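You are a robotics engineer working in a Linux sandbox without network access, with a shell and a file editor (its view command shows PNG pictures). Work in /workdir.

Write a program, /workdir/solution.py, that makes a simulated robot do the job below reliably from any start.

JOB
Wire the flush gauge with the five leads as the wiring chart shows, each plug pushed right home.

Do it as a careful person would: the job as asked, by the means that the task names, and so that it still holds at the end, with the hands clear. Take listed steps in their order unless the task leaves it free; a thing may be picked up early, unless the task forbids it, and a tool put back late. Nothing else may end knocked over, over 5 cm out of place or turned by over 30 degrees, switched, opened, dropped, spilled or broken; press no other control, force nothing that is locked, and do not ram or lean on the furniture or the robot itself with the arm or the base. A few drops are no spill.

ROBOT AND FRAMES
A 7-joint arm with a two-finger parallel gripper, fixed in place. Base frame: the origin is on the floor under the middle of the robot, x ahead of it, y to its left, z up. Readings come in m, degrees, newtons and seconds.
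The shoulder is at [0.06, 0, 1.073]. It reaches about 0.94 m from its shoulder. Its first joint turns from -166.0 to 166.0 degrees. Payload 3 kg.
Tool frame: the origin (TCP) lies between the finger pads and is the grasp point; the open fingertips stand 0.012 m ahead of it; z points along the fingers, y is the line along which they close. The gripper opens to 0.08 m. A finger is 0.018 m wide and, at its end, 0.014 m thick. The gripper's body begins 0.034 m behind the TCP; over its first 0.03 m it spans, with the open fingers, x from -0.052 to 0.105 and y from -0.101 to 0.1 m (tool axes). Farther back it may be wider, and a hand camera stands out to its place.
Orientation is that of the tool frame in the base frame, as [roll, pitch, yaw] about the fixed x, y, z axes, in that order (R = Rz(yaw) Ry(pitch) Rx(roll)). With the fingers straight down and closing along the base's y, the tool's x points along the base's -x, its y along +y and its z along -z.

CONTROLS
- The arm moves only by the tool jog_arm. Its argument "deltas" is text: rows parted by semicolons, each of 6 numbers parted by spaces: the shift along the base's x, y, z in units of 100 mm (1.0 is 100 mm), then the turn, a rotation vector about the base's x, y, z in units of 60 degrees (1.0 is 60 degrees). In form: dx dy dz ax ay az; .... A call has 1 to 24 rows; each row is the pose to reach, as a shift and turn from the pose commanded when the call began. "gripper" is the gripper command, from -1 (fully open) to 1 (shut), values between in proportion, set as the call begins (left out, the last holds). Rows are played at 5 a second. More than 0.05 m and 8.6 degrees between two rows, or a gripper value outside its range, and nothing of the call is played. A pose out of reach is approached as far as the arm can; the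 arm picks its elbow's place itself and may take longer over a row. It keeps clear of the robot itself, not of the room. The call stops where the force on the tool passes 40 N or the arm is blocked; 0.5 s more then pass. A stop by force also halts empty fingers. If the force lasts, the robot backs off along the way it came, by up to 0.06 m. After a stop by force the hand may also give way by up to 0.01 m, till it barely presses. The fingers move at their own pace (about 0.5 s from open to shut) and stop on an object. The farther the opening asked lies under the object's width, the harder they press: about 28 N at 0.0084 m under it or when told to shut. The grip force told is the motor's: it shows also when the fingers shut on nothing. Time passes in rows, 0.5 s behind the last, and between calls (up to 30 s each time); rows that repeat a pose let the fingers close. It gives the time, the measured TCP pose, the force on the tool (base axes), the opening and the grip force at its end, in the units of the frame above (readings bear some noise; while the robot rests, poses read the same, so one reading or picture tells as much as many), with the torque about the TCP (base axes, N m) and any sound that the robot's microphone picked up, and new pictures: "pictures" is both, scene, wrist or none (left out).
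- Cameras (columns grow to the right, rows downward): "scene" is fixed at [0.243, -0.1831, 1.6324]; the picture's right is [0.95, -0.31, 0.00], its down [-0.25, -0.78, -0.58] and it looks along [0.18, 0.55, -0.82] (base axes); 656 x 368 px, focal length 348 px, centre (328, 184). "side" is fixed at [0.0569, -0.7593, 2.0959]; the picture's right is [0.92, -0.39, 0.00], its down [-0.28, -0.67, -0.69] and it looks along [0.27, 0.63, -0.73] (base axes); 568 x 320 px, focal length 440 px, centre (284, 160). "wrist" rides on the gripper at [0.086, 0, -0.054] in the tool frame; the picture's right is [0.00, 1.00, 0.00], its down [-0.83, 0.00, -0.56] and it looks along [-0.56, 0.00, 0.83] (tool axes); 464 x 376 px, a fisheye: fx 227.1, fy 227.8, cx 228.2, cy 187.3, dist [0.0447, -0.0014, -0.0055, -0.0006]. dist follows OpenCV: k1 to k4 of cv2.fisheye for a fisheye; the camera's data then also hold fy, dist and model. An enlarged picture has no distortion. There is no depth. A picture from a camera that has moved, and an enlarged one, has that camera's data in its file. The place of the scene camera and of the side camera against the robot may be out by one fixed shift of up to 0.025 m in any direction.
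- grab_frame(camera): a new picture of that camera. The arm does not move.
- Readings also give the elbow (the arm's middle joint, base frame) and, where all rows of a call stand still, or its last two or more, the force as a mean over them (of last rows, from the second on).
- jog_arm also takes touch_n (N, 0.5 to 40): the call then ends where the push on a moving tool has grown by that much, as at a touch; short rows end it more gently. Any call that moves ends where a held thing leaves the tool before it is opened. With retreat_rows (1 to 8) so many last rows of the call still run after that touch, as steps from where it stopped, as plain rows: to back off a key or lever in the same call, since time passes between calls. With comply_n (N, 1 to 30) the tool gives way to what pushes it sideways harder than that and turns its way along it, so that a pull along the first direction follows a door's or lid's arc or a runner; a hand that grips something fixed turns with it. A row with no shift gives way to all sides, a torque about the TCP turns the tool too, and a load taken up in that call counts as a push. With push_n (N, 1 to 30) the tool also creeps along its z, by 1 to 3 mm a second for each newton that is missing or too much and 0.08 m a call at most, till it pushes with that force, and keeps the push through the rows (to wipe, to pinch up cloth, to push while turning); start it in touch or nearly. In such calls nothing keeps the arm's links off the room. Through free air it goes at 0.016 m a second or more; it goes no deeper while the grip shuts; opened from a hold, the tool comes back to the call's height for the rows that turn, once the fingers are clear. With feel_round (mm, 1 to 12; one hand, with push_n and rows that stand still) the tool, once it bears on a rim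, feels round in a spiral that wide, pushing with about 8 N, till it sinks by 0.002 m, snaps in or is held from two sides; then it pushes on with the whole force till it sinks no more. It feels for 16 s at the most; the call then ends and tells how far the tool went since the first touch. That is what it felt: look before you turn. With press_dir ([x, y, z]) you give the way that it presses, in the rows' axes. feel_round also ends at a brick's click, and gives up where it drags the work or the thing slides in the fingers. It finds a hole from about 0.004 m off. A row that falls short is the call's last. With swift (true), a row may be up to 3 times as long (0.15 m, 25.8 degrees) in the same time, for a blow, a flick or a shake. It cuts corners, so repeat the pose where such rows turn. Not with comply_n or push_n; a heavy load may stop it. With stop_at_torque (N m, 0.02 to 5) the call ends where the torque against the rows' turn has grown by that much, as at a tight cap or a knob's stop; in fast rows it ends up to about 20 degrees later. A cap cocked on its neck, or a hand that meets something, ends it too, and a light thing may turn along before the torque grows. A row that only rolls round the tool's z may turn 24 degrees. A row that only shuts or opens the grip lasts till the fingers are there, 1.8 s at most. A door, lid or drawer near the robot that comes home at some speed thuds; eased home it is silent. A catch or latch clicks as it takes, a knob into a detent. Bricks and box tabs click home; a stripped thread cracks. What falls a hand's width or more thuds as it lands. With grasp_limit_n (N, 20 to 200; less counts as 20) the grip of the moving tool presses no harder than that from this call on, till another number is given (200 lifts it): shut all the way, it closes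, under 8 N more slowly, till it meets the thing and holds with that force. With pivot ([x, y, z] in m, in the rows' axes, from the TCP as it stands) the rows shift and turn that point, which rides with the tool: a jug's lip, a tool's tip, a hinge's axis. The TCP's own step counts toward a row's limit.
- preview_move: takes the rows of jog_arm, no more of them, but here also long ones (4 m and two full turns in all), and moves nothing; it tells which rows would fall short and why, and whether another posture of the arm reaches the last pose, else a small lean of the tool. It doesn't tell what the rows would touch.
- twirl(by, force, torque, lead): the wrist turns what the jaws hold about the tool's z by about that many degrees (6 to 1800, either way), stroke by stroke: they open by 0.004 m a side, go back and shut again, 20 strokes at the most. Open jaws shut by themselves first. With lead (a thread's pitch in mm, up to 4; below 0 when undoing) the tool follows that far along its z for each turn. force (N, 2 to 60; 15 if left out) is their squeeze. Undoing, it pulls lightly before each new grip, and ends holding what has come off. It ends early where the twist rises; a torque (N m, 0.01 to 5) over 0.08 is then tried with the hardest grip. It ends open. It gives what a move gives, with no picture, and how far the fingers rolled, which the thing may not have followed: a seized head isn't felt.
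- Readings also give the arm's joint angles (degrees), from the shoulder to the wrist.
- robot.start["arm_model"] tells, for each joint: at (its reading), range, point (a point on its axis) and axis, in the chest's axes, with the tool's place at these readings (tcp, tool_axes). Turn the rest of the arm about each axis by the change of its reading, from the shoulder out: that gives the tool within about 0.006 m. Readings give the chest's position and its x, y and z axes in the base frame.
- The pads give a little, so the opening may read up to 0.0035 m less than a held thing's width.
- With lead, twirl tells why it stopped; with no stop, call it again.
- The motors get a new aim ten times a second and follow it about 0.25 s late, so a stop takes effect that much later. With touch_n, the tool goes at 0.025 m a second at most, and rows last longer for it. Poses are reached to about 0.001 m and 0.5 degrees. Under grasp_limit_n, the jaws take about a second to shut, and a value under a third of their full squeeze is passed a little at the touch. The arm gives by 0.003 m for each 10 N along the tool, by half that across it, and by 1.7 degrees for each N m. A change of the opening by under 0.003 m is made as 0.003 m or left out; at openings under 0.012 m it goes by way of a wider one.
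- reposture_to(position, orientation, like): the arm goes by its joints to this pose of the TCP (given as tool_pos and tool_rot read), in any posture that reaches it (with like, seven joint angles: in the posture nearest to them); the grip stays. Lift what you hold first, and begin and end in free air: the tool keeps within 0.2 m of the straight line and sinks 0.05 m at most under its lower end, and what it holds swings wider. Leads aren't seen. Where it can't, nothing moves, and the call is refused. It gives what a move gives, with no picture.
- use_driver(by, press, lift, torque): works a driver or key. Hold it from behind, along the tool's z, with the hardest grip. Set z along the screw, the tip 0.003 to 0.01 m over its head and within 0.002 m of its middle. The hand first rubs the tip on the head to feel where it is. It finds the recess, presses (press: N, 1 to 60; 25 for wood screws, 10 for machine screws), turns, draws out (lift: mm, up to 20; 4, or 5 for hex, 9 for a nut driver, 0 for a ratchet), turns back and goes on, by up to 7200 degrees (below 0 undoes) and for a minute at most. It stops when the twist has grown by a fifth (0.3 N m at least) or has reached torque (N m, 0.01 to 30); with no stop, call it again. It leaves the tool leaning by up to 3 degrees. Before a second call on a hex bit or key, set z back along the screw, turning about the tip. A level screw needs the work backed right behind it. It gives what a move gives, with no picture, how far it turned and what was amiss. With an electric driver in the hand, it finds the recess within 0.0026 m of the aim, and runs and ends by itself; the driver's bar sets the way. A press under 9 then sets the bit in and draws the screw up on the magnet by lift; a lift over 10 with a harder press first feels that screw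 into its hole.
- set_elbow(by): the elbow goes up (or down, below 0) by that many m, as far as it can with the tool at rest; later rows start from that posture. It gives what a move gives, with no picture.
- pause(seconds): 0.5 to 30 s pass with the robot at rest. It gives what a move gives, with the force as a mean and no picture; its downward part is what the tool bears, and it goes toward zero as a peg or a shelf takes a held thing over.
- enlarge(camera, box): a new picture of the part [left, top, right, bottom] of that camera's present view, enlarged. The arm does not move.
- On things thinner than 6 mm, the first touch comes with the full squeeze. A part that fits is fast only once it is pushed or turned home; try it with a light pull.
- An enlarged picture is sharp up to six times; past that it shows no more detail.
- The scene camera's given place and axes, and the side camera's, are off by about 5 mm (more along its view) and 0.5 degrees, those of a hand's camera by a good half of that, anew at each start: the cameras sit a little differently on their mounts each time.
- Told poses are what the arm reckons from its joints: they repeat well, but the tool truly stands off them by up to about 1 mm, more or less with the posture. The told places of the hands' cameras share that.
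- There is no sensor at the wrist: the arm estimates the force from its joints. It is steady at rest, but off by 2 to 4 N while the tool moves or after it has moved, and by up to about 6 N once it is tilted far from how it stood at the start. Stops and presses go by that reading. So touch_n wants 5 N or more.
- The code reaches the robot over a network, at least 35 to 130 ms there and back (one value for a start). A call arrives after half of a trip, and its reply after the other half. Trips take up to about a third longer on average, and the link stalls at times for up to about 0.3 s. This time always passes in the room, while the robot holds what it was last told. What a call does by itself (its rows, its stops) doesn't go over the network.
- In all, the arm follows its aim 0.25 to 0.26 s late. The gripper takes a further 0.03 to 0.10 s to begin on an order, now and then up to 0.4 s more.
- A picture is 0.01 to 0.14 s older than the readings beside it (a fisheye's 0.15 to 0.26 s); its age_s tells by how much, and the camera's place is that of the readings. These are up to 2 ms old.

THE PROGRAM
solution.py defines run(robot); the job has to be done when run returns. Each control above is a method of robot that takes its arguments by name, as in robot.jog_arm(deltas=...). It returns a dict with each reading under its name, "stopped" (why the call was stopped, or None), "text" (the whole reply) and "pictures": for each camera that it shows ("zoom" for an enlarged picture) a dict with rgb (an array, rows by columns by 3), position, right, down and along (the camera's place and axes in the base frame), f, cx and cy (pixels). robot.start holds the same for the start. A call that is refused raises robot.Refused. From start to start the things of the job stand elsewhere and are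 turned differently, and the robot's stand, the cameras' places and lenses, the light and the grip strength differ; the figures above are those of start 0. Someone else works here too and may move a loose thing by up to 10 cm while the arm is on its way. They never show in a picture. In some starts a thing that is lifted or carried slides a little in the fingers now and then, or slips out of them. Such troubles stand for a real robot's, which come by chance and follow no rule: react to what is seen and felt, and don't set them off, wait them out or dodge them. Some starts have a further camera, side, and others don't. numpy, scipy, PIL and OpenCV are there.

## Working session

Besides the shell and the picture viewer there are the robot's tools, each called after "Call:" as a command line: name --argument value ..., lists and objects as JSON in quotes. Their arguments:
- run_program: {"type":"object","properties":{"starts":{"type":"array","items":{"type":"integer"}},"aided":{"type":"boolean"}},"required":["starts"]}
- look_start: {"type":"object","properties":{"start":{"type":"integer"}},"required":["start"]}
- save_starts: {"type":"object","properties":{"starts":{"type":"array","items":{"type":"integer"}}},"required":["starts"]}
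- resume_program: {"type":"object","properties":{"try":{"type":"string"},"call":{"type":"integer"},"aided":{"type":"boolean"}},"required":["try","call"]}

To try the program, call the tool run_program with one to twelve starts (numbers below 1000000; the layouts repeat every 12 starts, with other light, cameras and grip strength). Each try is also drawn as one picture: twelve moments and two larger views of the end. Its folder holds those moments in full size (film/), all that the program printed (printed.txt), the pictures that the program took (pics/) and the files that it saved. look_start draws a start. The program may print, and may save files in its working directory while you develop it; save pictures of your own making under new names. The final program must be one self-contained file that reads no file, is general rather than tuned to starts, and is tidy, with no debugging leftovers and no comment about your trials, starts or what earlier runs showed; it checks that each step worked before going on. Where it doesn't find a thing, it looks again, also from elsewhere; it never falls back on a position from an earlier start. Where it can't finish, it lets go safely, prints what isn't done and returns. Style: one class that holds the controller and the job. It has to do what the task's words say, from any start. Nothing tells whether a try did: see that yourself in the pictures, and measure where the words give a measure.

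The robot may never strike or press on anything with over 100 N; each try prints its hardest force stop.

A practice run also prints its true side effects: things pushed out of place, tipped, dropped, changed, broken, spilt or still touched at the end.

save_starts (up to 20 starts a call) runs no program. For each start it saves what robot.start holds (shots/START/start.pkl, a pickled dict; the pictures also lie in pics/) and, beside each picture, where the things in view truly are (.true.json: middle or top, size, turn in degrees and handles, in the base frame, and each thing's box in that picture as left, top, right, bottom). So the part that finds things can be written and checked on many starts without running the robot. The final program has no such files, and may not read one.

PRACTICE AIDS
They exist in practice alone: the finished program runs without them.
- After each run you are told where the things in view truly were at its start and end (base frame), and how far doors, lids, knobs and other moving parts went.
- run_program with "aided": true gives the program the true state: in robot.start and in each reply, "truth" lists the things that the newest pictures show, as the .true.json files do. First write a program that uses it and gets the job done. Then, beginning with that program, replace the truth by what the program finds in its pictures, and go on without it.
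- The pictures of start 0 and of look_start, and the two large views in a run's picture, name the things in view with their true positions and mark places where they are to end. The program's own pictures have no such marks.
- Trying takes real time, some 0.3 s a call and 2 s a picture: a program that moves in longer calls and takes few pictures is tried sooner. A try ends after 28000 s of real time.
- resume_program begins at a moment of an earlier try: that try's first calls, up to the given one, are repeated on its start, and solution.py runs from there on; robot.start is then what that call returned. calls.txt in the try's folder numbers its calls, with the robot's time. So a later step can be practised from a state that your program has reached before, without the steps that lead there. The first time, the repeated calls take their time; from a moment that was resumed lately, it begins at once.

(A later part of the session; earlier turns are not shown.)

```bash
cd /workdir && cat src/50_job.py src/60_run.py; cat mk.sh; cat exp.py; cat dev_rec.py
```

```text
    # ------------------------------------------------------------------ handling

    def sweep(self, poses, **options):
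        """Takes what is held through poses, each as near as the arm gets."""
        if not self.follow([self.within_reach(pose) for pose in poses], **options):
            raise RuntimeError('what was held was stopped on its way')

    def carry(self, goal, lowest):
        """Takes what is held up, across and down to a pose, no higher than it takes to clear the gauge."""
        heights = self.heights()
        for height in np.arange(lowest, CLEAR_HEIGHT, 0.02):
            start, end = (raised(pose, max(height - self.in_gauge(pose[0])[2], 0.0)) for pose in (self.pose(), goal))
            across = [self.within_reach(pose) for pose in between(start, end, 0.025)]
            if all(self.fits(raised(pose, -0.012), self.width + 0.01, heights) for pose in across):
                break
        if not self.follow(between(self.pose(), start, 0.015) + [start] + across + [end] + between(end, goal, 0.015)):
            raise RuntimeError('what was held did not get to its place')

    def draw_out(self, colour, grasp):
        """Lifts a lead until it hangs free, and lays it along the bench on top of the others."""
        landing = self.landing(colour, grasp.socket)[1]
        self.landings[colour].append(landing.middle)
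        depth, left, _ = self.in_gauge(self.position)
        clear = raised(self.pose(), 0.04)
        top = self.place(min(depth, -0.16), left, LIFT), self.heading, max(self.lean, 14.0), 0.0
        self.sweep(between(self.pose(), clear, 0.015) + between(clear, top, 0.02), **({'touch_n': 9.0} if self.plugged else {}))
        self.keep_hold(grasp)
        over, touching, laid = self.lay_line(landing)
        self.sweep(between(self.pose(), over, 0.025, eased=True))
        self.settle(2.0)
        self.sweep(between(over, touching, 0.01) + between(touching, laid, 0.02))
        self.keep_hold(grasp)

    def lower(self, pose):
        """Comes straight down to a pose. Where it meets something it stops and lets off the pressure."""
        free = all(self.move(raised(pose, rise), step, touch_n=7.0) for rise, step in ((0.008, 0.005), (0.0, 0.002)))
        low = self.position[2]
        if not free or low > pose[0][2] + 0.0006:
            for _ in range(8):
                self.nudge(0.0006 * UP, 1)
                if self.position[2] > low + 0.0003:
                    break

    def let_go(self):
        """Opens the fingers a little and raises the hand."""
        self.grip(min(self.width + 0.009, 0.08))
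        self.move_by(0.05 * UP, 0.012)

    def approach(self, grasp):
        """Brings the open hand over a grasp; tells whether the arm can make it."""
        if not self.fly(raised(grasp.pose, CLEAR_HEIGHT - self.in_gauge(grasp.pose[0])[2])):
            return False
        way = self.robot.preview_move(deltas=self.rows(between(self.pose(), grasp.pose, 0.03)))
        return 'would fall short' not in way['text'] and self.move(raised(grasp.pose, 0.05), gripper=1.0 - grasp.opening / 0.04)

    def aim(self, plug, grasp):
        """Looks at a loose plug from over its grasp; returns both as they are now."""
        seen = self.sight(plug)
        if seen.score < 0.5:
            if sum(np.linalg.norm(position - grasp.pose[0]) < 0.012 for position in self.tried[plug.colour]) < 2:
                raise RuntimeError('the %s plug is no longer where it was' % plug.colour)
            seen = plug
        grasps = [(cost + 0.02 * abs(other.pose[2] - grasp.pose[2]), other)
                  for cost, other in self.plug_grasps(changed(seen, shape=plug.shape), self.surroundings(plug), grasp.socket)]
        if not grasps:
            raise RuntimeError('the %s plug cannot be taken as it lies' % plug.colour)
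        best = min(grasps, key=FIRST)[1]
        return seen, changed(best, pose=(best.pose[0], self.heading + wrap(best.pose[1] - self.heading), *best.pose[2:]))

    def take(self, grasp, feel=0.0):
        """Comes down to a grasp, or a little farther to feel for the bench, and shuts the fingers."""
        self.move(raised(grasp.pose, 0.05))
        self.lower(raised(grasp.pose, -feel))
        if self.position[2] - grasp.pose[0][2] > 0.005:
            raise RuntimeError('something is in the way of the fingers')
        self.grip(0.0)

    def holds(self, width):
        """Tells whether the fingers press on something of a width."""
        return self.reply['gripper_force'] > 10.0 and -0.0025 < self.width - width < 0.001

    def keep_hold(self, grasp):
        if not self.holds(grasp.width):
            raise RuntimeError('the fingers do not hold what they should')

    def topple(self, grasp):
        """Tips a flat plug that stands on its edge over with one finger, to each side in turn."""
        position, heading, lean, _ = grasp.pose
        start = self.grasp_at(position, heading, lean, 0.0, 0.0, 2.0 * FLAT[2]).pose[0], heading, lean, 0.0
        for _ in range(2):
            self.topple_side = -self.topple_side
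            end = start[0] + self.topple_side * (grasp.opening / 2 + 0.006) * ahead(heading + 90.0), *start[1:]
            if self.fits(end, grasp.opening, self.heights()):
                self.grip(grasp.opening)
                self.lower(start)
                self.move(end, 0.003, touch_n=8.0)
                break
        self.move_by(0.05 * UP, 0.012)

    def lay(self, colour):
        """Lays what is held in a clear place."""
        pose = self.resting_pose(colour)
        self.carry(raised(pose, 0.02), 0.06)
        self.lower(pose)
        self.let_go()

    def push(self):
        """Pushes a plug whose pin is in its socket on; tells whether it snapped home."""
        for force in (20.0, 26.0):
            if not self.heard('snap'):
                self.move_by(0.012 * self.frame[0], 0.001, touch_n=force)
        return self.heard('snap')

    def enter(self, pose):
        """Brings the held plug to a pose where half of its pin is in. A pin that meets the rim feels for the hole."""
        self.move(pose, 0.0015, touch_n=8.0)
        if self.reply['stopped'] and (pose[0] - self.position) @ self.frame[0] > 0.002:
            self.nudge(0.0 * UP, 5, push_n=20.0, feel_round=5.0, press_dir=self.frame[0].tolist())

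    def pull_out(self, grasp):
        """Draws the held plug straight back out of its socket."""
        doubt, self.in_doubt = self.in_doubt, True
        self.move_by(-0.028 * self.frame[0], 0.002)
        self.keep_hold(grasp)
        del self.plugged[grasp.socket]
        self.suspects.discard(grasp.socket)
        self.in_doubt = doubt

    def plug_in(self, plug, grasp, taken):
        """Carries a plug that was taken at a pose to its socket and pushes it home. A first plug draws its lead out."""
        self.keep_hold(grasp)
        if len(self.free_sockets(plug.colour)) == 2:
            self.draw_out(plug.colour, grasp)
        before, entered, home = (self.lined_up(plug, taken, grasp.socket, gap, grasp.roll) for gap in (PIN + 0.018, PIN / 2, 0.0))
        self.carry(raised(before, 0.015), 0.105)
        self.move(before, 0.01)
        self.keep_hold(grasp)
        middle = self.place(-plug.shape[0] - 0.0005, grasp.socket, SOCKET_HEIGHT)
        self.plugged[grasp.socket] = changed(new_plug(plug.colour, middle, self.facing), grasp=changed(grasp, pose=home))
        self.enter(entered)
        self.finish(plug, grasp)
        self.in_doubt |= len(self.plugged) == len(SOCKETS)

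    def finish(self, plug, grasp):
        """Pushes the held plug home and lets go of it; one that does not snap in is drawn back."""
        if not self.push():
            self.pull_out(grasp)
            raise RuntimeError('the %s plug did not go home' % plug.colour)
        self.tried[plug.colour] = []
        self.let_go()

    def put_away(self, colour):
        """Ends a step that failed: what is still carried is laid on the bench, and the hand comes clear."""
        if self.width > 0.002 and self.reply['gripper_force'] > 10.0 and self.in_gauge(self.position)[2] > 0.03:
            try:
                return self.lay(colour)
            except RuntimeError:
                self.lower(self.grasp_at(self.position, self.heading, self.lean, 0.0, 0.0, 0.002).pose)
        return self.let_go()

    # ------------------------------------------------------------------ the steps, each begun over its grasp

    def connect(self, plug, grasp):
        """Takes a loose plug and plugs it in."""
        plug, grasp = self.aim(plug, grasp)
        if plug.shape != ON_EDGE:
            self.take(grasp)
        if plug.shape == ON_EDGE or plug.shape == FLAT and self.holds(2.0 * ON_EDGE[1]):
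            self.topple(grasp)
        else:
            self.plug_in(plug, grasp, self.pose())

    def fetch(self, plug, grasp):
        """Takes a lead by its cord and lays it out where its plugs can be taken."""
        self.take(grasp, 0.0015)
        self.keep_hold(grasp)
        self.draw_out(plug.colour, grasp)
        self.lay(plug.colour)

    def start_over(self, plug, grasp):
        """Takes the one plug of a lead that is in out again, to lay out the other anew."""
        self.take(grasp)
        taken = self.pose()
        self.pull_out(grasp)
        self.plug_in(plug, grasp, taken)

    def reseat(self, plug, grasp):
        """Looks closely at a plug that may have come out. It is pushed home again if it still hangs in its socket."""
        self.settle()
        seen, home = self.check(grasp.socket)
        self.suspects.discard(grasp.socket)
        if seen.score < 0.33:
            del self.plugged[grasp.socket]
        elif not home:
            shift = (seen.middle - plug.middle) @ self.frame[0] * self.frame[0]
            self.take(changed(grasp, pose=(grasp.pose[0] + shift, *grasp.pose[1:])))
            self.finish(plug, grasp)

    # ------------------------------------------------------------------ the job

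    def step(self):
        """Does the best step that the arm can make; tells whether it went well."""
        for method, plug, grasp in self.choices()[:12]:
            self.tried[plug.colour].append(grasp.pose[0])
            if self.approach(grasp):
                try:
                    method(plug, grasp)
                    return True
                except RuntimeError as trouble:
                    print('Trying again:', trouble)
                    self.put_away(plug.colour)
                    break
        return False

    def work(self):
        self.find_gauge()
        self.wiring = self.read_chart(self.read_labels(self.survey_gauge()))
        misses = 0
        for _ in range(60):
            self.scan((0.0, 0.14, -0.14)[misses % 3])
            if len(self.plugged) == len(SOCKETS) and not self.in_doubt and not self.suspects:
                return
            misses = 0 if self.step() else misses + 1
            if misses > 12:
                break
        raise RuntimeError('too many steps failed')

    def run(self):
        try:
            self.work()
        except (RuntimeError, self.robot.Refused) as trouble:
            print('Stopped:', trouble)
            self.let_go()
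        for colour in COLOURS:
            count = sum(plug.colour == colour and left not in self.suspects for left, plug in self.plugged.items())
            if count < 2:
                print('Not done: the %s lead has %d of its 2 plugs in.' % (colour, count))


def run(robot):
    GaugeWirer(robot).run()
cd /workdir; cat src/*.py dev_rec.py exp.py $1 > solution.py; python -m pyflakes solution.py 2>/dev/null | head; python -c "import ast;ast.parse(open('solution.py').read())"

_LOG = open('log.txt', 'w', buffering=1)
_RESUME = None
_CAP = 1500
def _log(*a): print(*a, file=_LOG)
def _mm(p, n=0): return '(' + ','.join('%.*f' % (n, v) for v in _W.in_gauge(np.array(p))*1000) + ')'
def _f(x):
    if isinstance(x, SimpleNamespace):
        d = vars(x)
        if 'middle' in d: return '<%s%s%s h%.1f p%.1f s%.2f>' % (x.colour, '|' if x.shape == ON_EDGE else '', _mm(x.middle, 1), wrap(x.heading), x.pitch, d.get('score', 0))
        if 'opening' in d and 'pose' in d: return '<G%s h%.0f l%.0f o%.0f ->%s r%.0f>' % (_mm(x.pose[0]), x.pose[1], x.pose[2], x.opening*1000, x.socket, d.get('roll', 0))
        return ''
    if isinstance(x, tuple) and len(x) == 4 and isinstance(x[0], np.ndarray): return '<P%s h%.0f l%.0f r%.0f>' % (_mm(x[0], 1), *x[1:])
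    if isinstance(x, (list, tuple)): return ' '.join(_f(v) for v in x)
    if isinstance(x, np.ndarray): return ''
    if isinstance(x, float): return '%.4g' % x
    return str(x)
def _truths(w, since):
    out = {}
    for name, kw, rep in w.robot.calls[since:]:
        if isinstance(rep, dict):
            for t in rep.get('truth') or []:
                if 'plug' in t['name']: out[(t['name'], tuple(np.round(t['centre'], 2)))] = t
    return list(out.values())
def _tf(t): return '%s%s h%.0f t%s' % (t['name'][:3], _mm(t['centre']), wrap(t['yaw'] + 90), t['tilt'])
_STEPS = ('connect', 'fetch', 'start_over', 'reseat')
def _wrap(name):
    f = getattr(GaugeWirer, name)
    def g(self, *a, **k):
        global _W; _W = self
        n0, t0 = len(self.robot.calls), _time.process_time()
        if name == 'scan' and self.reply['clock'] > _CAP: raise RuntimeError('CAP')
        if name == 'scan' and self.wiring: _log('PLUGGED #%d' % n0, {l: (p.colour, p.grasp.pose[0].round(5).tolist(), *map(float, p.grasp.pose[1:]), float(p.grasp.width), float(p.grasp.opening)) for l, p in self.plugged.items()})
        if name in _STEPS: _log('#%d t%.0f CHOICE %s %s %s' % (n0, self.reply['clock'], name, a[0].colour, _f(a[1])))
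        try: r = f(self, *a, **k)
        except RuntimeError as e:
            if not getattr(e, 'told', 0): _log('#%d-%d %s TROUBLE %s | at %s w%s' % (n0, len(self.robot.calls), name, e, _mm(self.position, 1) if self.origin is not None else '', self.width))
            e.told = 1; raise
        r_ = _f(r) if name not in ('survey_gauge', 'choices', 'read_chart') else ''
        if name == 'scan':
            T = _truths(self, n0)
            r_ = ' '.join('%s(%.0f,%.0f,%.0f)' % (p.colour[:3], *(self.in_gauge(p.middle)[:2]*1000), wrap(p.heading)) for p in sorted(self.loose, key=lambda p: p.colour)) + ' plugged %d' % len(self.plugged)
            if self.suspects: r_ += ' SUSPECTS %s' % self.suspects
            for t in T:
                d = self.in_gauge(np.array(t['centre']))
                if d[2] > 0.04 and -0.03 < d[0] and min(abs(d[1] - l) for l in SOCKETS) < 0.004:
                    if d[0] < -0.0205 or not any(abs(d[1] - l) < 0.004 for l in self.plugged): r_ += ' ODD ' + _tf(t)
                elif not any(p.colour in t['name'] and np.linalg.norm((p.middle - t['centre'])[:2]) < 0.012 for p in self.loose): r_ += ' MISSED ' + _tf(t)
            if T:
                for p in self.loose:
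                    if not any(p.colour in t['name'] and np.linalg.norm((p.middle - t['centre'])[:2]) < 0.012 for t in T): r_ += ' FALSE ' + _f(p)
        if name == 'survey_gauge': _log('STATE', *self.place(0, 0, SOCKET_HEIGHT), self.facing, *self.camera_error)
        if name == 'read_chart': r_ = str(r)
        if name == 'approach':
            if r: return r
            r_ = 'FAILED ' + _f(a[0])
        if name == 'draw_out': r_ = 'landing %s' % _mm(self.landings[a[0]][-1])
        if name in ('sight', 'check'):
            T = _truths(self, n0); p = r if name == 'sight' else r[0]
            r_ += (' from ' + _f(a[0]) if name == 'sight' else '') + (' TRUE ' + _tf(min(T, key=lambda t: np.linalg.norm(t['centre'] - p.middle))) if T else '')
        if name in ('take', 'push', 'topple', 'lay'): r_ += ' at %s F%s w%s' % (_mm(self.position, 1), self.reply['wrist_force'], self.width)
        if name in ('plug_in', 'aim', 'carry', 'sweep', 'finish', 'keep_hold', *_STEPS): return r
        _log('#%d-%d t%.0f cpu%.1f %s %s' % (n0, len(self.robot.calls), self.reply['clock'], _time.process_time() - t0, name, r_))
        return r
    setattr(GaugeWirer, name, g)
for _n in ('survey_gauge', 'read_chart', 'scan', 'check', 'choices', 'approach', 'sight', 'aim', 'take', 'topple', 'lay', 'carry', 'sweep', 'draw_out', 'enter', 'push', 'pull_out', 'finish', 'plug_in', 'put_away', 'work', *_STEPS):
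    if hasattr(GaugeWirer, _n): _wrap(_n)
_note = GaugeWirer.note
def _note2(self, reply):
    r = _note(self, reply)
    if self.origin is not None and (reply.get('stopped') or 'out of reach' in reply['text'] or reply.get('heard')):
        _log('   ! #%d %s h%.0f l%.0f F%s w%s %s %s %s' % (len(self.robot.calls) - 1, _mm(self.position, 1), self.heading, self.lean, reply['wrist_force'], self.width, reply.get('stopped') or '', reply.get('heard') or '', 'OUT OF REACH' if 'out of reach' in reply['text'] else ''))
    return r
GaugeWirer.note = _note2
def _set_plugged(w, table):
    for left, (colour, position, heading, lean, roll, width, opening) in table.items():
        plug = new_plug(colour, None, w.facing)
        w.plugged[left] = changed(plug, middle=w.place(-plug.shape[0] - 0.0005, left, SOCKET_HEIGHT), grasp=SimpleNamespace(pose=(np.array(position), heading, lean, roll), width=width, opening=opening, socket=left, roll=roll))

def run(robot):
    robot = _Rec(robot)
    if _RESUME:
        robot.start = {**robot.start, **_RESUME['start']}
        def _survey(self):
            v = _RESUME['state']; self.set_frame(np.array(v[:3]) - [0, 0, 0.045], v[3]); self.camera_error = np.array(v[4:]); _set_plugged(self, _RESUME['plugged']); _log('STATE', *v)
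        GaugeWirer.find_gauge = GaugeWirer.read_labels = lambda *a: None; GaugeWirer.survey_gauge = _survey
        GaugeWirer.read_chart = lambda *a: {'red': (0.32, 0.05), 'yellow': (0.21, 0.1), 'green': (-0.21, -0.05), 'blue': (-0.3, 0.0), 'black': (-0.1, -0.4)}
    try:
        GaugeWirer(robot).run()
    finally:
        robot.save()

import pickle as _pickle, time as _time
class _Rec:
    """dev only: records every reply"""
    def __init__(s, robot):
        s._r = robot; s.start = robot.start; s.Refused = robot.Refused; s.calls = []
    def __getattr__(s, name):
        f = getattr(s._r, name)
        def call(**kw):
            try: rep = f(**kw)
            except s._r.Refused as e:
                s.calls.append((name, kw, str(e))); _log('   ! REFUSED', name, e); raise
            s.calls.append((name, kw, _pack(rep))); return rep
        return call
    def save(s):
        _pickle.dump((_pack(s.start), s.calls), open('rec.pkl', 'wb'))
def _pack(rep):
    rep = dict(rep)
    rep['pictures'] = {k: {**p, 'rgb': cv2.imencode('.png', p['rgb'])[1].tobytes()} for k, p in (rep.get('pictures') or {}).items()}
    return rep
def _brief(rep):
    extra = [l for l in rep['text'].split('\n') if l.split(':')[0] not in ('clock','tool_pos','tool_rot','wrist_force','torque','gripper_width','gripper_force','joint angles','elbow','chest position','chest axes') and not l.startswith('joints allow')]
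    return 't %s %s %s F %s w %s %s q %s %s' % (rep['clock'], rep['tool_pos'], rep['tool_rot'], rep['wrist_force'], rep['gripper_width'], rep['gripper_force'], [int(q) for q in rep['joint angles']], extra)
np.set_printoptions(precision=4, suppress=True, linewidth=200)
```

```bash
cd /workdir && cat src/20_gauge.py src/25_chart.py; cat dv.py; cat lg.py; cat t_plan.py; cat t_v.py; cat mkres.py; ls; ls tries 2>/dev/null | tail -8
```

```text
    # ------------------------------------------------------------------ the gauge

    def set_frame(self, origin, facing):
        self.origin, self.facing = origin, facing
        self.frame = np.array([ahead(facing), ahead(facing + 90.0), UP])

    def place(self, depth, left, height):
        """A point of the gauge's frame in the base frame."""
        return self.origin + np.array([depth, left, height]) @ self.frame

    def in_gauge(self, points):
        """Points of the base frame in the gauge's frame."""
        return (points - self.origin) @ self.frame.T

    def fixed_boxes(self):
        """The gauge and the plugs that are in."""
        return GAUGE_BOXES + [((-0.055, left - 0.01, SOCKET_HEIGHT - 0.008), (0.0, left + 0.01, SOCKET_HEIGHT + 0.008))
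                              for left in self.plugged]

    def find_gauge(self):
        """Finds the gauge roughly, by the yellow labels on top of its probes."""
        for x, y in ((0.42, 0.3), (0.42, 0.0), (0.4, 0.55), (0.3, 0.3), (0.55, 0.2), (0.42, -0.3)):
            self.move((np.array([x, y, BENCH_LEVEL + 0.36]), 0.0, 0.0, 0.0))
            view = self.look()
            centre = np.array([x + 0.2, y, BENCH_LEVEL + 0.08])
            grid = plane_grid(centre, ahead(-90.0), ahead(180.0), 0.7, 0.3, 0.002)
            tint, brightness = chroma(rectify(view, grid), np.median(view.rgb[60:240, 80:-80], (0, 1)))
            yellow = (tint[..., 1] < -0.7) & (abs(tint[..., 0] - 0.25) < 0.35) & (brightness > -0.6)
            labels = [grid[blob].mean(0) for blob in blobs(morph(morph(yellow, cv2.MORPH_CLOSE, 7), cv2.MORPH_OPEN, 9), 60)
                      if (brightness[morph(blob, cv2.MORPH_DILATE, 7) & ~blob] < -0.6).mean() > 0.25]
            for four in itertools.combinations(sorted(labels[:8], key=lambda p: -p[1]), 4):
                (left, middle), misfit = np.polyfit(PROBES, np.array(four)[:, :2], 1, full=True)[:2]
                if misfit.sum() < 0.02 ** 2 and abs(np.linalg.norm(left) - 1.0) < 0.1:
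                    facing = bearing(left) - 90.0
                    self.set_frame(np.r_[middle, BENCH_LEVEL] - 0.02 * ahead(facing), facing)
                    return
        raise RuntimeError('the gauge was not found')

    def face_grid(self, centre, half_width, half_height, step):
        return plane_grid(centre, -self.frame[1], -UP, half_width, half_height, step)

    def find_socket(self, view, guess, kind, reach):
        """Where a socket's middle shows on the plane of the faces, or None."""
        step, flat = 0.00025, kind not in LABELS
        half_width, half_height = 0.011 if flat else 0.0075, 0.0075
        x, y, _ = np.moveaxis(plane_grid(np.zeros(3), *np.eye(3)[:2], half_width, half_height, step), -1, 0)
        outside = np.maximum(abs(x) - 0.0067, abs(y) - 0.0029) if flat else np.hypot(x, y) - 0.0033
        template = np.clip(outside / step + 0.5, 0.0, 1.0)
        if kind in ('probe', 'readout'):
            template -= np.clip((outside - 0.0008) / step + 0.5, 0.0, 1.0)
        template = cv2.GaussianBlur(template.astype(np.float32), (0, 0), 1.3)
        grey = rectify(view, self.face_grid(guess, half_width + reach, half_height + reach, step)).mean(2)
        if np.isnan(grey).any():
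            return None
        score = cv2.matchTemplate(grey, template, cv2.TM_CCOEFF_NORMED)
        row, column = np.array(np.unravel_index(score[1:-1, 1:-1].argmax(), np.array(score.shape) - 2)) + 1
        if score[row, column] < 0.62:
            return None
        down, right = (index - (len(line) - 1) / 2 + 0.5 * (line[index - 1] - line[index + 1])
                       / (line[index - 1] - 2.0 * line[index] + line[index + 1] - 1e-9)
                       for index, line in ((row, score[:, column]), (column, score[row])))
        return guess - step * (right * self.frame[1] + down * UP)

    def survey_gauge(self):
        """Fits the gauge's pose and the hand camera's mounting error to the sockets seen from several sides."""
        sights, views = [], []
        for left, distance, turn, lean, roll in (
                (0.265, 0.22, 0, 15, 0), (0.05, 0.21, -35, 15, 22), (0.025, 0.17, 0, 25, 0), (0.0, 0.23, 0, -5, 0),
                (0.0, 0.21, 35, 15, -22), (-0.255, 0.22, 0, 15, 0), (-0.35, 0.22, 0, 15, 0)):
            target = self.place(0.0, left, SOCKET_HEIGHT)
            self.move(viewpoint(target, distance, self.facing + turn, lean, roll))
            self.settle(1.5)
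            view = self.zoom(target, 0.55 * distance)
            views.append(view)
            for offset, kind in SOCKETS.items():
                found = self.find_socket(view, self.place(0.0, offset, SOCKET_HEIGHT), kind, 0.017)
                if found is not None:
                    sights.append((view, offset, project(view, found)))

        def misfit(values):
            left = ahead(np.degrees(values[3]) + 90.0)
            errors = [project(self.mounted(view, values[4:]), values[:3] + offset * left) - pixel for view, offset, pixel in sights]
            return np.r_[np.ravel(errors), values[4:] * 30.0]

        if len(sights) < 12:
            raise RuntimeError('too few sockets were seen')
        guess = np.r_[self.place(0.0, 0.0, SOCKET_HEIGHT), np.radians(self.facing), self.camera_error]
        fit = least_squares(misfit, guess, x_scale=0.001, loss='soft_l1')
        if np.percentile(abs(fit.fun), 80) > 1.5:
            raise RuntimeError('the sockets do not fit the gauge')
        self.set_frame(fit.x[:3] - SOCKET_HEIGHT * UP, np.degrees(fit.x[3]))
        self.camera_error = fit.x[4:]
        return [self.mounted(view, self.camera_error) for view in views]

    # ------------------------------------------------------------------ the chart

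    def read_labels(self, views):
        """The character over each round socket, by the socket's place."""
        labels = {}
        for left, kind in SOCKETS.items():
            if kind in LABELS:
                rise, half, heights = LABELS[kind]
                centre = self.place(0.0, left, SOCKET_HEIGHT + rise)
                for view in sorted(views, key=lambda v: np.linalg.norm(v.origin - centre)):
                    grey = rectify(view, self.face_grid(centre, half, half, 0.00025))[..., 1]
                    if not np.isnan(grey).any() and labels.get(left) is None:
                        labels[left] = character(grey, np.array(heights) / 0.00025,
                                                 lambda middle: np.linalg.norm(middle - len(grey) / 2))
        if any(labels.get(left) is None for left, kind in SOCKETS.items() if kind in LABELS):
            raise RuntimeError('the labels of the sockets could not be read')
        return labels

    def find_bars(self, view):
        """The left and right end of each lead's coloured bar on the chart, or None."""
        down = -np.cos(CHART_LEAN) * UP - np.sin(CHART_LEAN) * self.frame[0]
        grid = plane_grid(self.place(CHART_DEPTH, 0.0, CHART_HEIGHT), -self.frame[1], down, 0.5, 0.2, 0.001)
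        rgb = rectify(view, grid)
        bright = rgb.sum(2) > np.nanpercentile(rgb.sum(2), 85)
        tint, _ = chroma(rgb, np.median(rgb[bright], 0))
        found = []
        for colour in CHROMA:
            found.append([])
            for blob in blobs(likeness(tint, colour) > 0.3, 200):
                rows, columns = np.nonzero(blob)
                ends = np.array([columns.min(), columns.max()])
                if 80 < np.ptp(ends) < 190 and len(rows) < 18 * np.ptp(ends):
                    line = np.polyval(np.polyfit(columns, rows, 1), ends)
                    found[-1].append(grid[line.round().astype(int).clip(0, len(grid) - 1), ends])
        for bars in itertools.product(*found):
            if np.ptp(np.array(bars) @ self.frame[1], axis=0).max() < 0.025:
                return dict(zip(CHROMA, bars))
        return None

    def read_row(self, view, bar):
        """The last characters of the names left and right of a bar."""
        length, right = np.linalg.norm(bar[1] - bar[0]), unit(bar[1] - bar[0])
        down = np.cross(np.cos(CHART_LEAN) * self.frame[0] - np.sin(CHART_LEAN) * UP, right)
        grids = (plane_grid(centre - 0.03 * length * down, right, down, 0.3 * length, 0.115 * length, length / 300)
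                 for centre in (bar[0] - 0.32 * length * right, bar[1] + 0.72 * length * right))
        return [character(rectify(view, grid)[..., 1], (22, 55), lambda middle: -middle[0]) for grid in grids]

    def read_chart(self, labels):
        """Each lead's two sockets, by matching the chart's names with the labels on the gauge."""
        for left, distance, lean in ((0.0, 0.42, 40.0), (0.1, 0.38, 35.0), (-0.1, 0.38, 35.0), (0.0, 0.48, 30.0)):
            self.rise(CLEAR_HEIGHT)
            self.move(viewpoint(self.place(CHART_DEPTH, left, CHART_HEIGHT + 0.07), distance, self.facing, lean, 0.0))
            self.settle()
            bars = self.find_bars(self.look())
            if bars is None:
                continue
            view = self.zoom(np.mean(list(bars.values()), (0, 1)), 0.22)
            bars = self.find_bars(view) or bars
            rows = [self.read_row(view, bar) for bar in bars.values()]
            if any(mark is None for row in rows for mark in row):
                continue
            sides = []
            for marks, kind in zip(zip(*rows), ('probe', 'channel')):
                lefts = [left for left, other in SOCKETS.items() if other == kind]
                score = np.array(marks) @ np.array([labels[left] for left in lefts]).T
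                chosen = linear_sum_assignment(score, maximize=True)
                if score[chosen].min() > 0.6:
                    sides.append([lefts[k] for k in chosen[1]])
            if len(sides) == 2:
                return {**dict(zip(bars, zip(*sides))), 'black': tuple(left for left, kind in SOCKETS.items() if kind not in LABELS)}
        raise RuntimeError('the chart could not be read')

from replay import *; from grid import grid
import re
COL={'red':(0,0,255),'yellow':(0,220,255),'green':(0,170,0),'blue':(255,80,0),'black':(40,40,40)}
def xy(m,w,p): return tuple(int(x) for x in m.cells(w.in_gauge(p))[::-1])
def draw_map(m,w,grasp=None,photo=False,traces=True,rest=None):
    g=w.map_grid(); im=np.full(g.shape,225,np.uint8); im[w.heights()>0]=170
    if photo:
        lefts=w.in_gauge(g[0])[:,1]; st=np.array([w.in_gauge(v.origin)[1] for v in w.views]); k=abs(lefts[:,None]-st).argmin(1)
        for j,v in enumerate(w.views):
            if (k==j).any(): im[:,k==j]=np.nan_to_num(m.rectify(v,g[:,k==j]))[...,::-1].clip(0,255)
    else:
        for c,mask in w.cords.items(): im[mask]=COL[c]
    for p in w.loose:
        a,b=[xy(m,w,p.middle+s*m.ahead(p.heading)) for s in (0,0.04)]
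        cv2.arrowedLine(im,a,b,(255,0,255),1); cv2.circle(im,a,3,(255,255,255),1)
    if rest is not None:
        a,b=[xy(m,w,rest.middle+s*m.ahead(rest.heading)) for s in (-0.03,0.03)]; cv2.arrowedLine(im,a,b,(0,128,255),3)
    for pose,col in ((grasp and grasp.pose,(255,255,0)),):
        if pose is not None:
            pts=w.hand(pose,grasp.opening); im[m.cells(pts[pts[:,2]<0.075])]=col
    return im[60:480,100:1300].copy()
def truth_plugs(rep):
    return [(t['name'].split()[0],np.array(t['centre']),(t['yaw']+270)%360-180,t['tilt']) for t in rep.get('truth',[]) if 'plug' in t['name']]
def state(m,run):
    R=Replay(run); w=m.GaugeWirer(R); import os
    l=[l for f in ('log.txt','printed.txt') if os.path.exists(f'/workdir/runs/{run}/{f}') for l in open(f'/workdir/runs/{run}/{f}') if l.startswith('STATE')][0]
    v=[float(x) for x in re.findall(r'-?\d+\.?\d*(?:e-?\d+)?',l)]
    w.set_frame(np.array(v[:3])-[0,0,0.045],v[3]); w.camera_error=np.array(v[4:10])
    w.wiring={'red': (0.32, 0.05), 'yellow': (0.21, 0.1), 'green': (-0.21, -0.05), 'blue': (-0.3, 0.0), 'black': (-0.1, -0.4)}
    return R,w
def scan_calls(R,start):
    """the four map zooms from call start on"""
    out=[]
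    for i in range(start,len(R.calls)):
        n,kw,_=R.calls[i]
        if n=='enlarge' and kw['box'][2]-kw['box'][0]>200: out.append(i)
        if len(out)==4: return out
def offline_scan(m,R,w,idx,offset=0.0):
    it=iter(idx); w.views=[]
    def pose_at(i):
        while 'tool_pos' not in R.calls[i][2]: i-=1
        w.note(R.calls[i][2])
    pose_at(idx[0])
    def zoom(*a):
        i=next(it); pose_at(i); v=w.as_view(R.rep(i)['pictures']['zoom']); w.views.append(v); return v
    w.move=w.fly=lambda *a,**k: True; w.settle=lambda *a: None; w.zoom=zoom; w.in_doubt=False
    w.scan(offset)
def fg(w,g): return '<%s h%.0f l%.0f o%.0f ->%s r%.0f>'%((w.in_gauge(g.pose[0])*1000).round(),g.pose[1],g.pose[2],g.opening*1000,g.socket,getattr(g,'roll',0))
def plugged_at(run,call):
    out={}
    for l in open(f'/workdir/runs/{run}/log.txt'):
        g=re.match(r'PLUGGED #(\d+) (.*)',l)
        if g and int(g.group(1))<=call: out=eval(g.group(2))
    return out
def scans(run):
    return [int(g.group(1)) for l in open(f'/workdir/runs/{run}/log.txt') for g in [re.match(r'#(\d+)-\d+ t\d+ cpu\S+ scan',l)] if g]
def set_plugged(m,w,table):
    for left,(colour,position,heading,lean,roll,width,opening) in table.items():
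        plug=m.new_plug(colour,None,w.facing)
        w.plugged[left]=m.changed(plug,middle=w.place(-plug.shape[0]-0.0005,left,0.045),grasp=m.SimpleNamespace(pose=(np.array(position),heading,lean,roll),width=width,opening=opening,socket=left,roll=roll))
def at_scan(m,run,call,offset=0.0):
    R,w=state(m,run); set_plugged(m,w,plugged_at(run,call)); offline_scan(m,R,w,scan_calls(R,call),offset); return R,w
def gap(m,w,pose,opening):
    pts=w.hand(pose,opening); best=(9999,)
    for lo,hi in np.array(w.fixed_boxes()):
        d=np.linalg.norm(np.maximum(np.maximum(lo-pts,pts-hi),0),axis=1); k=d.argmin()
        if d[k]*1000<best[0]: best=(round(float(d[k])*1000,1),(m.hand_points(round(opening,3))[k]*1000).round(),(pts[k]*1000).round())
    return best
import sys,re
run=sys.argv[1]; lo=int(sys.argv[2]) if len(sys.argv)>2 else 0; hi=int(sys.argv[3]) if len(sys.argv)>3 else 10**9
full=len(sys.argv)>4; n=0
for l in open(f'/workdir/runs/{run}/log.txt'):
    mm=re.search(r'#(\d+)',l); n=int(mm.group(1)) if mm else n
    if not lo<=n<=hi: continue
    l=re.sub(r' cpu[\d.]+','',l.strip()); l=re.sub(r' +',' ',l).replace(' p0.0','').replace(' None','').replace(' r0>','>')
    l=re.sub(r'stopped in row \d+: the force on the tool changed by as much as was asked.*got','TOUCH',l)
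    l=re.sub(r'; the commanded pose[^;]*?(got|one)','',l)
    if l.startswith(('STATE','PLUGGED')) or re.search(r'(survey_gauge|read_chart|choices|enter)( \{.*)?$',l): continue
    if not full:
        if l.startswith('!') and ('snap' in l or 'TOUCH' in l and not re.search(r',\d\d\d\.\d\) h',l)) and 'pop' not in l: continue
        if re.search(r' (sight|take|lay|put_away|pull_out) ?',l) and 'TROUBLE' not in l or 'push True' in l or re.search(r'check <.*> True',l): continue
        if ' scan ' in l:
            if not re.search('MISSED|FALSE|ODD|SUSP',l): continue
            l=re.sub(r' scan .*plugged',' scan plugged',l)
        l=re.sub(r'(\d)\.\d(?=[,)> ])',r'\1',l) if 'PULL' not in l else l
        l=re.sub(r'#(\d+)-\d+',r'#\1',l).replace(' CHOICE','')
    print(l[:330])
from dv import *
import time,sys,os
m=src(); ims=[]
for a in sys.argv[1:]:
    run,_,call=a.partition(':')
    if call: R,w=at_scan(m,run,int(call))
    else:
        R,w=state(m,run); offline_scan(m,R,w,scan_calls(R,scans(run)[0] if os.path.exists(f'runs/{run}/log.txt') else 24))
    t1=time.process_time(); ch=w.choices(); print(a,len(w.loose),'cpu %.1f'%(time.process_time()-t1))
    seen=[]
    for f,p,g in ch:
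        if (p.colour,f) not in seen:
            seen.append((p.colour,f)); s=''; land=None
            if len(w.free_sockets(p.colour))==2 or f.__name__=='start_over':
                c,land=w.landing(p.colour,g.socket); s='land %s %.1f'%((w.in_gauge(land.middle)[:2]*1000).round(),c)
            if len(seen)==1: ims.append(draw_map(m,w,g,rest=land,photo=bool(call)))
            print('  ',f.__name__,p.colour,fg(w,g),s)
grid(ims[:6],2 if len(ims)>3 else 1,'v/a.png',0.7 if len(ims)>3 else 1.0)
from dv import *
import sys
ims=[]
for a in sys.argv[1:]:
    run,idx=a.split(':'); R=Replay(run)
    for i in map(int,idx.split(',')):
        while R.calls[i][0]!='enlarge': i-=1
        im=R.rep(i)['pictures']['zoom']['rgb'][...,::-1].copy(); cv2.putText(im,str(i),(5,20),0,0.7,(255,255,255),2); ims.append(cv2.resize(im,(400,400)))
grid(ims,3,'v/a.png')
"""python mkres.py RUN CALL SECONDS [extra.py]: builds solution.py for resume_program"""
from dv import *; import sys,os
run,call,secs=sys.argv[1],int(sys.argv[2]),float(sys.argv[3]); R=Replay(run)
v=[float(x) for x in [l for l in open(f'runs/{run}/log.txt') if l.startswith('STATE')][0].split()[1:]]
i=call-1
while 'clock' not in R.calls[i][2]: i-=1
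res=dict(state=v,plugged=plugged_at(run,call),start={'arm_model':{'point':[list(map(float,p)) for p in R.start['arm_model']['point']]},'chest position':list(map(float,R.start['chest position']))})
os.system('sh mk.sh '+' '.join(sys.argv[4:]))
open('solution.py','a').write('\n_RESUME = %r\n_CAP = %f\n'%(res,R.calls[i][2]['clock']+secs)); print(res['plugged'])
print([l for l in open(f'runs/{run}/calls.txt')][call-2:call+1])
ba.pkl
ba.py
base.py
cam.py
coarse.py
data.py
dev_rec.py
dv.py
exp.py
exp2.py
grid.py
lg.py
mk.sh
mkres.py
mkset.py
mont.py
old
pics
replay.py
runs
set16.pkl
shots
showtruth.py
sock.py
solution.py
src
start0
t_blk.py
t_c20.py
t_chart.py
t_chart0.py
t_edge.py
t_edge2.py
t_edge3.py
t_edge4.py
t_ins.py
t_lay.py
t_over.py
t_plan.py
t_prof.py
t_q.py
t_s.py
t_scan.py
t_slide.py
t_v.py
v
```

```bash
cd /workdir && ls runs | tail -20; for s in 0 7; do echo == $s; python lg.py 024_start$s 2>/dev/null | head -120; done
```

```text
016_start15
016_start17
016_start21
017_start0
018_start4
019_start0
019_start1
019_start4
019_start9
020_start4
021_start0
022_start0
023_start0
023_start10
023_start2
023_start7
024_start0
024_start10
024_start2
024_start7
== 0
#44 t68 fetch green <G(-104,-380,14) h105 l-18 o23 ->-0.05>
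HANG hand (-113,-438,640) h60 ['gre(-87,-364,104) h8 t6', 'gre(-132,-468,606) h-88 t55']
#50 t100 draw_out landing (-140,-460,7)
#81 t138 connect blue <G(-108,122,16) h90 l14 o23 ->-0>
HANG hand (-123,-1,640) h-60 ['blu(-121,-3,633) h-60 t90', 'blu(-162,65,84) h111 t2']
#87 t177 draw_out landing (-150,20,7)
#117 t217 connect blue <G(-222,116,17) h120 l28 o23 ->0>
#148 t274 connect black <G(-130,-323,16) h-105 l14 o28 ->-0>
HANG hand (-122,-348,640) h60 ['blu(-17,-300,46) h0 t90', 'blu(-17,-0,46) h0 t90', 'bla(-157,-404,82) h-122 t2', 'bla(-121,-346,632) h59 t90']
#154 t332 draw_out landing (-150,-370,7)
#184 t372 connect black <G(-154,-414,17) h-80 l28 o28 ->-0>
#212 t428 connect green <G(-128,-480,16) h-115 l14 o23 ->-0.21>
#220 t487 draw_out landing (-190,50,7)
#249 t530 connect green <G(-189,103,16) h180 l14 o23 ->-0.05>
#278 t585 connect yellow <G(-232,329,16) h90 l14 o23 ->0.21>
#284 t639 draw_out landing (-250,20,7)
#312 t678 connect yellow <G(-195,-1,16) h-60 l14 o23 ->0>
#340 t728 connect red <G(-247,234,17) h70 l0 o23 ->0.05>
! #346 (-245,232,208) h70 l4 F[3, -1, -2.8] w0.0137 TOUCH
#346 sweep TROUBLE what was held was stopped on its way | at (-245,232,208) w0.0137
#374 t785 connect red <G(-270,83,17) h40 l0 o23 ->0.05>
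! #383 (-267,82,134) h43 l2 F[7, 4, -2.8] w0.0139 TOUCH
#383 sweep TROUBLE what was held was stopped on its way | at (-267,82,134) w0.0139
! #384 (-270,-7,34) h43 l2 F[-0, 1, 1.5] w0.0137 pop, pop
#406 t829 check <yellow(-31,102,45) h-7 s0.16> False TRUE yel(-19,123,8) h31 t90
#410 t835 check <yellow(-28,206,45) h-1 s0.14> False TRUE yel(-19,123,8) h31 t90
#391 t835 scan plugged 8 SUSPECTS {0, 0.21} MISSED yel(-19,123,8) h31 t90 MISSED yel(-35,69,9) h19 t90
#415 t840 reseat yellow <G(-19,210,53) h0 l14 o23 ->0.21>
#416 t841 check <yellow(-20,208,45) h12 s0.13> False TRUE yel(-19,123,8) h31 t90
#417 t858 scan plugged 7 SUSPECTS {0.1} MISSED yel(-19,123,8) h31 t90
#433 t862 reseat yellow <G(-19,100,53) h0 l14 o23 ->0>
#434 t864 check <yellow(-21,100,45) h-11 s0.14> False TRUE yel(-19,123,8) h31 t90
#451 t888 fetch yellow <G(-102,76,12) h15 l0 o19 ->0.21>
#457 t939 draw_out landing (-200,60,7)
#468 t965 scan plugged 6 MISSED yel(-218,327,143) h42 t3 MISSED yel(-169,34,9) h106 t90 MISSED yel(-145,248,207) h-14 t2 MISSED yel(-161,31,11) h111 t81 MISSED yel(-77,151,209) h-22 t17 MISSED yel(-74,131,207) h-22 t2 MISSED yel(-71,-140,207) h-79 t18 MISSED yel(-83,-161,205) h-80 t1 MISSED yel(-68,-416,208) h-76 t16 MISSED yel(
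#484 t972 connect yellow <G(-134,61,16) h0 l14 o23 ->0.21>
#484 aim TROUBLE the yellow plug is no longer where it was | at (-134,60,66) w0.0238
! #489 (-222,276,290) h0 l-12 F[-0, 0, -0.5] w0.0328 thud
#488 t994 scan plugged 6 MISSED yel(-116,48,130) h-91 t10
#504 t1002 connect yellow <G(-114,243,16) h85 l14 o23 ->0.21>
#510 t1056 draw_out landing (-270,-50,7)
#538 t1094 connect yellow <G(-284,-53,16) h275 l14 o23 ->0>
#568 t1151 connect red <G(-274,13,17) h40 l28 o23 ->0.32 r12>
#574 t1201 draw_out landing (-270,-0,7)
#602 t1243 connect red <G(-289,-35,16) h275 l14 o23 ->0.05>
#1 t1296 work
DONE
! #666 (-27,99,55) h-0 l14 F[-0, 1, 0.5] w0.0137 pop
PULL 0.1 0.0:-0.8 0.0:2.8 0.0:2.8 0.0:2.8 0.0:5.0 0.0:4.9 0.1:4.8 0.1:6.9 0.1:6.9 0.9:7.5 0.9:7.4 1.4:8.1 1.4:8.1 1.9:8.4 2.4:8.3 2.4:8.3 2.8:8.6 3.3:8.6 8.0:-0.5
! #692 (-25,-99,54) h0 l14 F[-0, 1, 1.1] w0.0183 pop
PULL -0.1 0.0:-1.0 0.0:1.7 0.0:1.8 0.0:1.6 0.1:5.4 0.1:5.5 0.4:7.1 0.4:7.0 0.8:7.2 1.1:7.0 1.3:7.2 1.6:7.3 2.9:7.9 2.9:7.7 2.9:7.7 7.3:-0.2
#704 t1371 check <black(-25,-98,45) h7 s0.25> False TRUE bla(-28,-93,10) h-7 t83
#711 t1376 check <yellow(-25,96,45) h2 s0.09> False TRUE red(-17,50,46) h-180 t90
#695 t1381 scan plugged 10 SUSPECTS {-0, 0.1} MISSED yel(-50,131,9) h-81 t90 MISSED bla(-28,-93,10) h-7 t83
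#721 t1386 reseat yellow <G(-19,100,54) h0 l14 o23 ->0>
#722 t1388 check <yellow(-21,98,45) h13 s0.11> False TRUE red(-17,50,46) h-180 t90
#723 t1404 scan plugged 9 SUSPECTS {-0.1} MISSED bla(-28,-93,10) h-7 t83
#739 t1408 reseat black <G(-18,-100,54) h0 l14 o28 ->-0>
#740 t1410 check <black(-20,-98,45) h4 s0.29> False TRUE bla(-28,-93,10) h-7 t83
#757 t1432 start_over yellow <G(-19,210,54) h0 l14 o23 ->0.21>
! #761 (-47,210,53) h0 l15 F[0, 0, 0.0] w0.0139 pop
#762 t1487 draw_out landing (-130,-150,7)
== 7
#44 t68 connect black <G(-81,272,16) h95 l14 o28 ->-0>
HANG hand (-162,-488,640) h60 ['bla(-161,-486,630) h60 t95', 'bla(-162,-561,79) h-117 t5']
#50 t112 draw_out landing (-190,-510,7)
#81 t156 connect black <G(-178,-570,17) h-70 l28 o28 ->-0>
#109 t209 connect blue <G(-120,166,16) h95 l14 o23 ->-0>
HANG hand (-222,49,640) h-60 ['blu(-222,48,632) h-60 t90', 'blu(-258,89,81) h114 t3', 'bla(-19,-99,44) h0 t92', 'bla(-19,-399,46) h0 t88']
#115 t266 draw_out landing (-250,70,7)
#145 t306 connect blue <G(-193,149,17) h85 l0 o23 ->0>
#173 t356 connect yellow <G(-197,360,16) h95 l14 o23 ->0.21>
#181 t416 draw_out landing (-130,-200,7)
#210 t454 connect yellow <G(-146,-208,17) h-55 l0 o23 ->0>
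#239 t506 connect green <G(-173,269,16) h95 l14 o23 ->-0.05>
#247 t569 draw_out landing (-210,-460,7)
! #258 (-24,-49,52) h-1 l12 F[-0, 1, -1.2] w0.0136 stopped in row 5: it sank and bears again, or is held from two sides
#259 t593 push False at (-22,-49,51) F[-0, 2, -4.6] w0.0136
#259 finish TROUBLE the green plug did not go home | at (-50,-48,52) w0.0136
#285 t636 connect green <G(-202,-508,15) h-65 l7 o23 ->-0.05>
#291 t692 draw_out landing (-140,-470,7)
#320 t733 connect green <G(-159,-558,16) h-90 l14 o23 ->-0.21>
#349 t784 connect red <G(-301,341,16) h90 l14 o23 ->0.32>
#355 t839 draw_out landing (-230,10,7)
#384 t876 connect red <G(-247,284,16) h75 l14 o23 ->0.05>
#410 t918 check <black(-17,-99,45) h-0 s0.75> False TRUE bla(-19,-99,44) h0 t91
#397 t923 scan plugged 10 SUSPECTS {-0.1}
#423 t928 reseat black <G(-18,-100,54) h-0 l14 o28 ->-0>
#1 t948 work
DONE
! #463 (-35,100,54) h-0 l-0 F[-2, 2, 0.1] w0.0136 pop
PULL 0.1 0.0:-1.5 0.0:0.5 0.0:0.5 0.0:0.5 0.0:2.0 0.0:4.4 0.0:4.5 0.0:6.0 0.7:6.9 0.7:6.8 1.4:6.9 1.4:6.9 2.0:7.1 2.6:7.4 2.6:7.4 3.3:7.5 3.3:7.4 6.4:1.3 7.8:-2.4
! #491 (-26,-100,54) h0 l14 F[-2, 2, -0.8] w0.0181 pop
PULL -0.1 0.0:-0.7 0.0:-0.8 0.0:1.8 0.0:3.6 0.0:3.6 0.0:3.6 0.0:5.8 0.0:7.6 0.0:7.6 0.6:7.6 0.6:7.5 1.5:7.5 1.7:7.6 1.7:7.5 2.4:8.0 3.2:7.9 3.3:7.8 7.5:-2.0
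#502 t1024 check <black(-26,-96,45) h-15 s0.31> False TRUE bla(-28,-91,8) h-5 t85
#510 t1030 check <yellow(-28,102,45) h4 s0.40> False TRUE yel(-29,96,8) h8 t90
#494 t1035 scan plugged 10 SUSPECTS {-0, 0.1} MISSED yel(-29,96,8) h8 t90 MISSED bla(-28,-91,8) h-5 t85
#520 t1040 reseat yellow <G(-28,100,55) h-0 l-0 o23 ->0>
#521 t1042 check <yellow(-29,100,45) h9 s0.30> False TRUE yel(-29,96,8) h8 t90
#522 t1060 scan plugged 9 SUSPECTS {-0.1} MISSED bla(-28,-91,8) h-5 t85
#538 t1065 reseat black <G(-18,-100,54) h-0 l14 o28 ->-0>
#539 t1066 check <black(-19,-98,45) h2 s0.25> False TRUE bla(-28,-91,8) h-5 t85
#556 t1089 start_over yellow <G(-19,210,55) h-0 l14 o23 ->0.21>
! #560 (-47,209,55) h0 l14 F[-0, 0, 0.3] w0.0136 pop
#561 t1142 draw_out landing (-270,40,7)
#589 t1182 connect yellow <G(-76,3,17) h-25 l28 o23 ->0>
! #600 (-21,101,102) h0 l28 F[-2, -3, -4.0] w0.0229 pop
! #601 (-21,101,221) h0 l28 F[-0, 1, -0.8] w0.0227 pop
#610 t1218 check <yellow(-20,99,45) h0 s0.81> False TRUE yel(-22,101,45) h1 t91
#614 t1223 check <blue(-18,3,45) h-15 s0.10> False TRUE red(-20,53,44) h-3 t92
#615 t1223 check <green(-19,-49,45) h-1 s0.74> False TRUE gre(-22,-48,45) h-1 t90
#621 t1228 check <blue(-28,-301,45) h-0 s0.14> False TRUE gre(-19,-208,46) h-1 t88
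#601 t1228 scan plugged 9 SUSPECTS {0, 0, -0.05, -0.3} ODD yel(-22,101,45) h1 t91 ODD gre(-22,-48,45) h-1 t90 MISSED blu(-74,-204,8) h-62 t90 MISSED bla(-30,-78,8) h3 t85 MISSED blu(-110,58,23) h-52 t40 MISSED blu(-132,372,168) h-6 t13 MISSED blu(-44,-0,8) h10 t90 MISSED blu(-118,156,179) h-19 t14 MISSED blu(-109,144,178) h-29 t
#626 t1235 reseat yellow <G(-28,100,54) h-0 l28 o23 ->0>
#627 t1237 check <yellow(-19,99,45) h1 s0.74> False TRUE yel(-22,101,45) h1 t91
#632 t1250 push False at (-25,100,53) F[-24, -3, 4.4] w0.0136
! #634 (-44,100,54) h0 l28 F[-0, 0, -0.8] w0.0136 pop
#632 finish TROUBLE the yellow plug did not go home | at (-44,100,54) w0.0136
#653 t1279 check <blue(-19,-0,45) h12 s0.10> False TRUE gre(-22,-50,45) h2 t90
#654 t1279 check <green(-19,-50,45) h2 s0.77> False TRUE gre(-22,-50,45) h2 t90
#660 t1284 check <blue(-13,-301,45) h-3 s0.11> False TRUE gre(-19,-208,46) h-1 t88
#642 t1284 scan plugged 8 SUSPECTS {0, -0.05, -0.3} ODD gre(-22,-50,45) h2 t90 MISSED blu(-152,-58,8) h-113 t88 MISSED blu(-89,36,14) h124 t65 MISSED bla(-105,76,8) h66 t85 FALSE <black(-99,89,7) h100 s0.76>
```

```bash
cd /workdir && grep -h " check <" runs/02[34]*/log.txt | grep -v "s0\.[0-4]" | sed 's/.*check //; s/ p0.0//' | sort | awk '{print $1,$2,$3,$4,$6}' | column -c 200 | head -50; grep -h " sight " runs/0*/log.txt | wc -l;  grep -h " sight " runs/0*/log.txt | tail -3; cat replay.py
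```

```text
195
#349-351 t786 cpu0.5 sight <red(-301.1,345.5,7.4) h91.6 p0.0 s0.79> from <red(-301.0,344.0,7.2) h90.0 p0.0 s0.94> TRUE red(-302,345,7) h91 t90
#384-386 t878 cpu0.8 sight <red(-246.0,288.8,7.4) h77.9 p0.0 s0.80> from <red(-246.0,287.0,7.2) h75.0 p0.0 s0.93> TRUE red(-247,288,8) h78 t90
#589-591 t1184 cpu0.5 sight <yellow(-66.0,-2.2,7.4) h-23.8 p0.0 s0.79> from <yellow(-65.0,-2.0,7.2) h-25.0 p0.0 s0.92> TRUE yel(-68,-0,8) h-24 t90
import pickle, glob, cv2, numpy as np, types
def src():
    m = types.ModuleType('sol'); exec(''.join(open(f).read() for f in sorted(glob.glob('/workdir/src/*.py'))), m.__dict__); return m
def unpack(rep):
    if isinstance(rep, str): return rep
    rep = dict(rep); rep['pictures'] = {k: {**p, 'rgb': cv2.imdecode(np.frombuffer(p['rgb'], np.uint8), 1)} for k, p in rep['pictures'].items()}
    return rep
class Done(Exception): pass
class Replay:
    class Refused(Exception): pass
    def __init__(s, run):
        start, s.calls = pickle.load(open(f'/workdir/runs/{run}/rec.pkl', 'rb')); s.start = unpack(start); s.i = 0
    def rep(s, i): return unpack(s.calls[i][2])
    def __getattr__(s, name):
        def call(**kw):
            if s.i >= len(s.calls) or s.calls[s.i][0] != name: raise Done(f'{s.i} {name}')
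            r = s.rep(s.i); s.i += 1
            if isinstance(r, str): raise s.Refused(r)
            return r
        return call
np.set_printoptions(precision=4, suppress=True, linewidth=200)bash: column: command not found
```

```bash
cd /workdir && python lg.py 024_start10 85 102 f; python lg.py 024_start7 245 262 f; for r in runs/0*/; do n=$(grep -c " sight " $r/log.txt 2>/dev/null); [ -n "$n" ] && echo -n "$(basename $r):$n "; done
```

```text
#85-93 t181 draw_out landing (-200,110,7)
! #97 (-10.8,-209.9,52.6) h0 l13 F[-26.1, 1.3, 5.7] w0.0136 snap
#96-98 t196 push True at (-10.8,-209.9,52.6) F[-26.1, 1.3, 5.7] w0.0136
! #99 (-10.3,-209.8,79.9) h0 l12 F[-0.1, -1.7, -0.5] w0.0227 stopped in row 6: the force on the tool passed its limit at 40 N (the readings are from after the stop)
#100-113 t217 scan bla(-200,-218,170) bla(-188,-450,105) blu(-130,-376,-85) blu(-43,209,80) gre(-229,250,95) red(-295,352,90) red(-310,-246,-95) yel(-158,443,95) yel(-22,-125,-50) plugged 1
#247-255 t569 draw_out landing (-210,-460,7)
! #257 (-29.4,-49.7,55.5) h-0 l14 F[-1.7, 1.7, -0.2] w0.0136 TOUCH
! #258 (-24.6,-49.0,52.4) h-1 l12 F[-0.1, 1.1, -1.2] w0.0136 stopped in row 5: it sank and bears again, or is held from two sides
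! #259 (-24.6,-49.0,52.6) h-1 l12 F[0.2, 1.6, -1.2] w0.0136 TOUCH
! #260 (-22.8,-49.0,51.2) h-1 l12 F[-0.1, 2.2, -4.6] w0.0136 TOUCH
#259-261 t593 push False at (-22.8,-49.0,51.2) F[-0.1, 2.2, -4.6] w0.0136
#261-262 t597 pull_out
#259-262 finish TROUBLE the green plug did not go home | at (-50.1,-48.6,52.7) w0.0136
#262-269 t607 lay at (-130.3,-58.2,70.4) F[-0.4, 1.3, -1.7] w0.0226
#262-269 t607 put_away
016_start13:0 016_start15:0 016_start17:0 016_start21:0 018_start4:0 019_start0:12 019_start1:14 019_start4:15 019_start9:13 020_start4:0 021_start0:4 022_start0:4 023_start0:13 023_start10:17 023_start2:16 023_start7:24 024_start0:15 024_start10:20 024_start2:16 024_start7:12 
```

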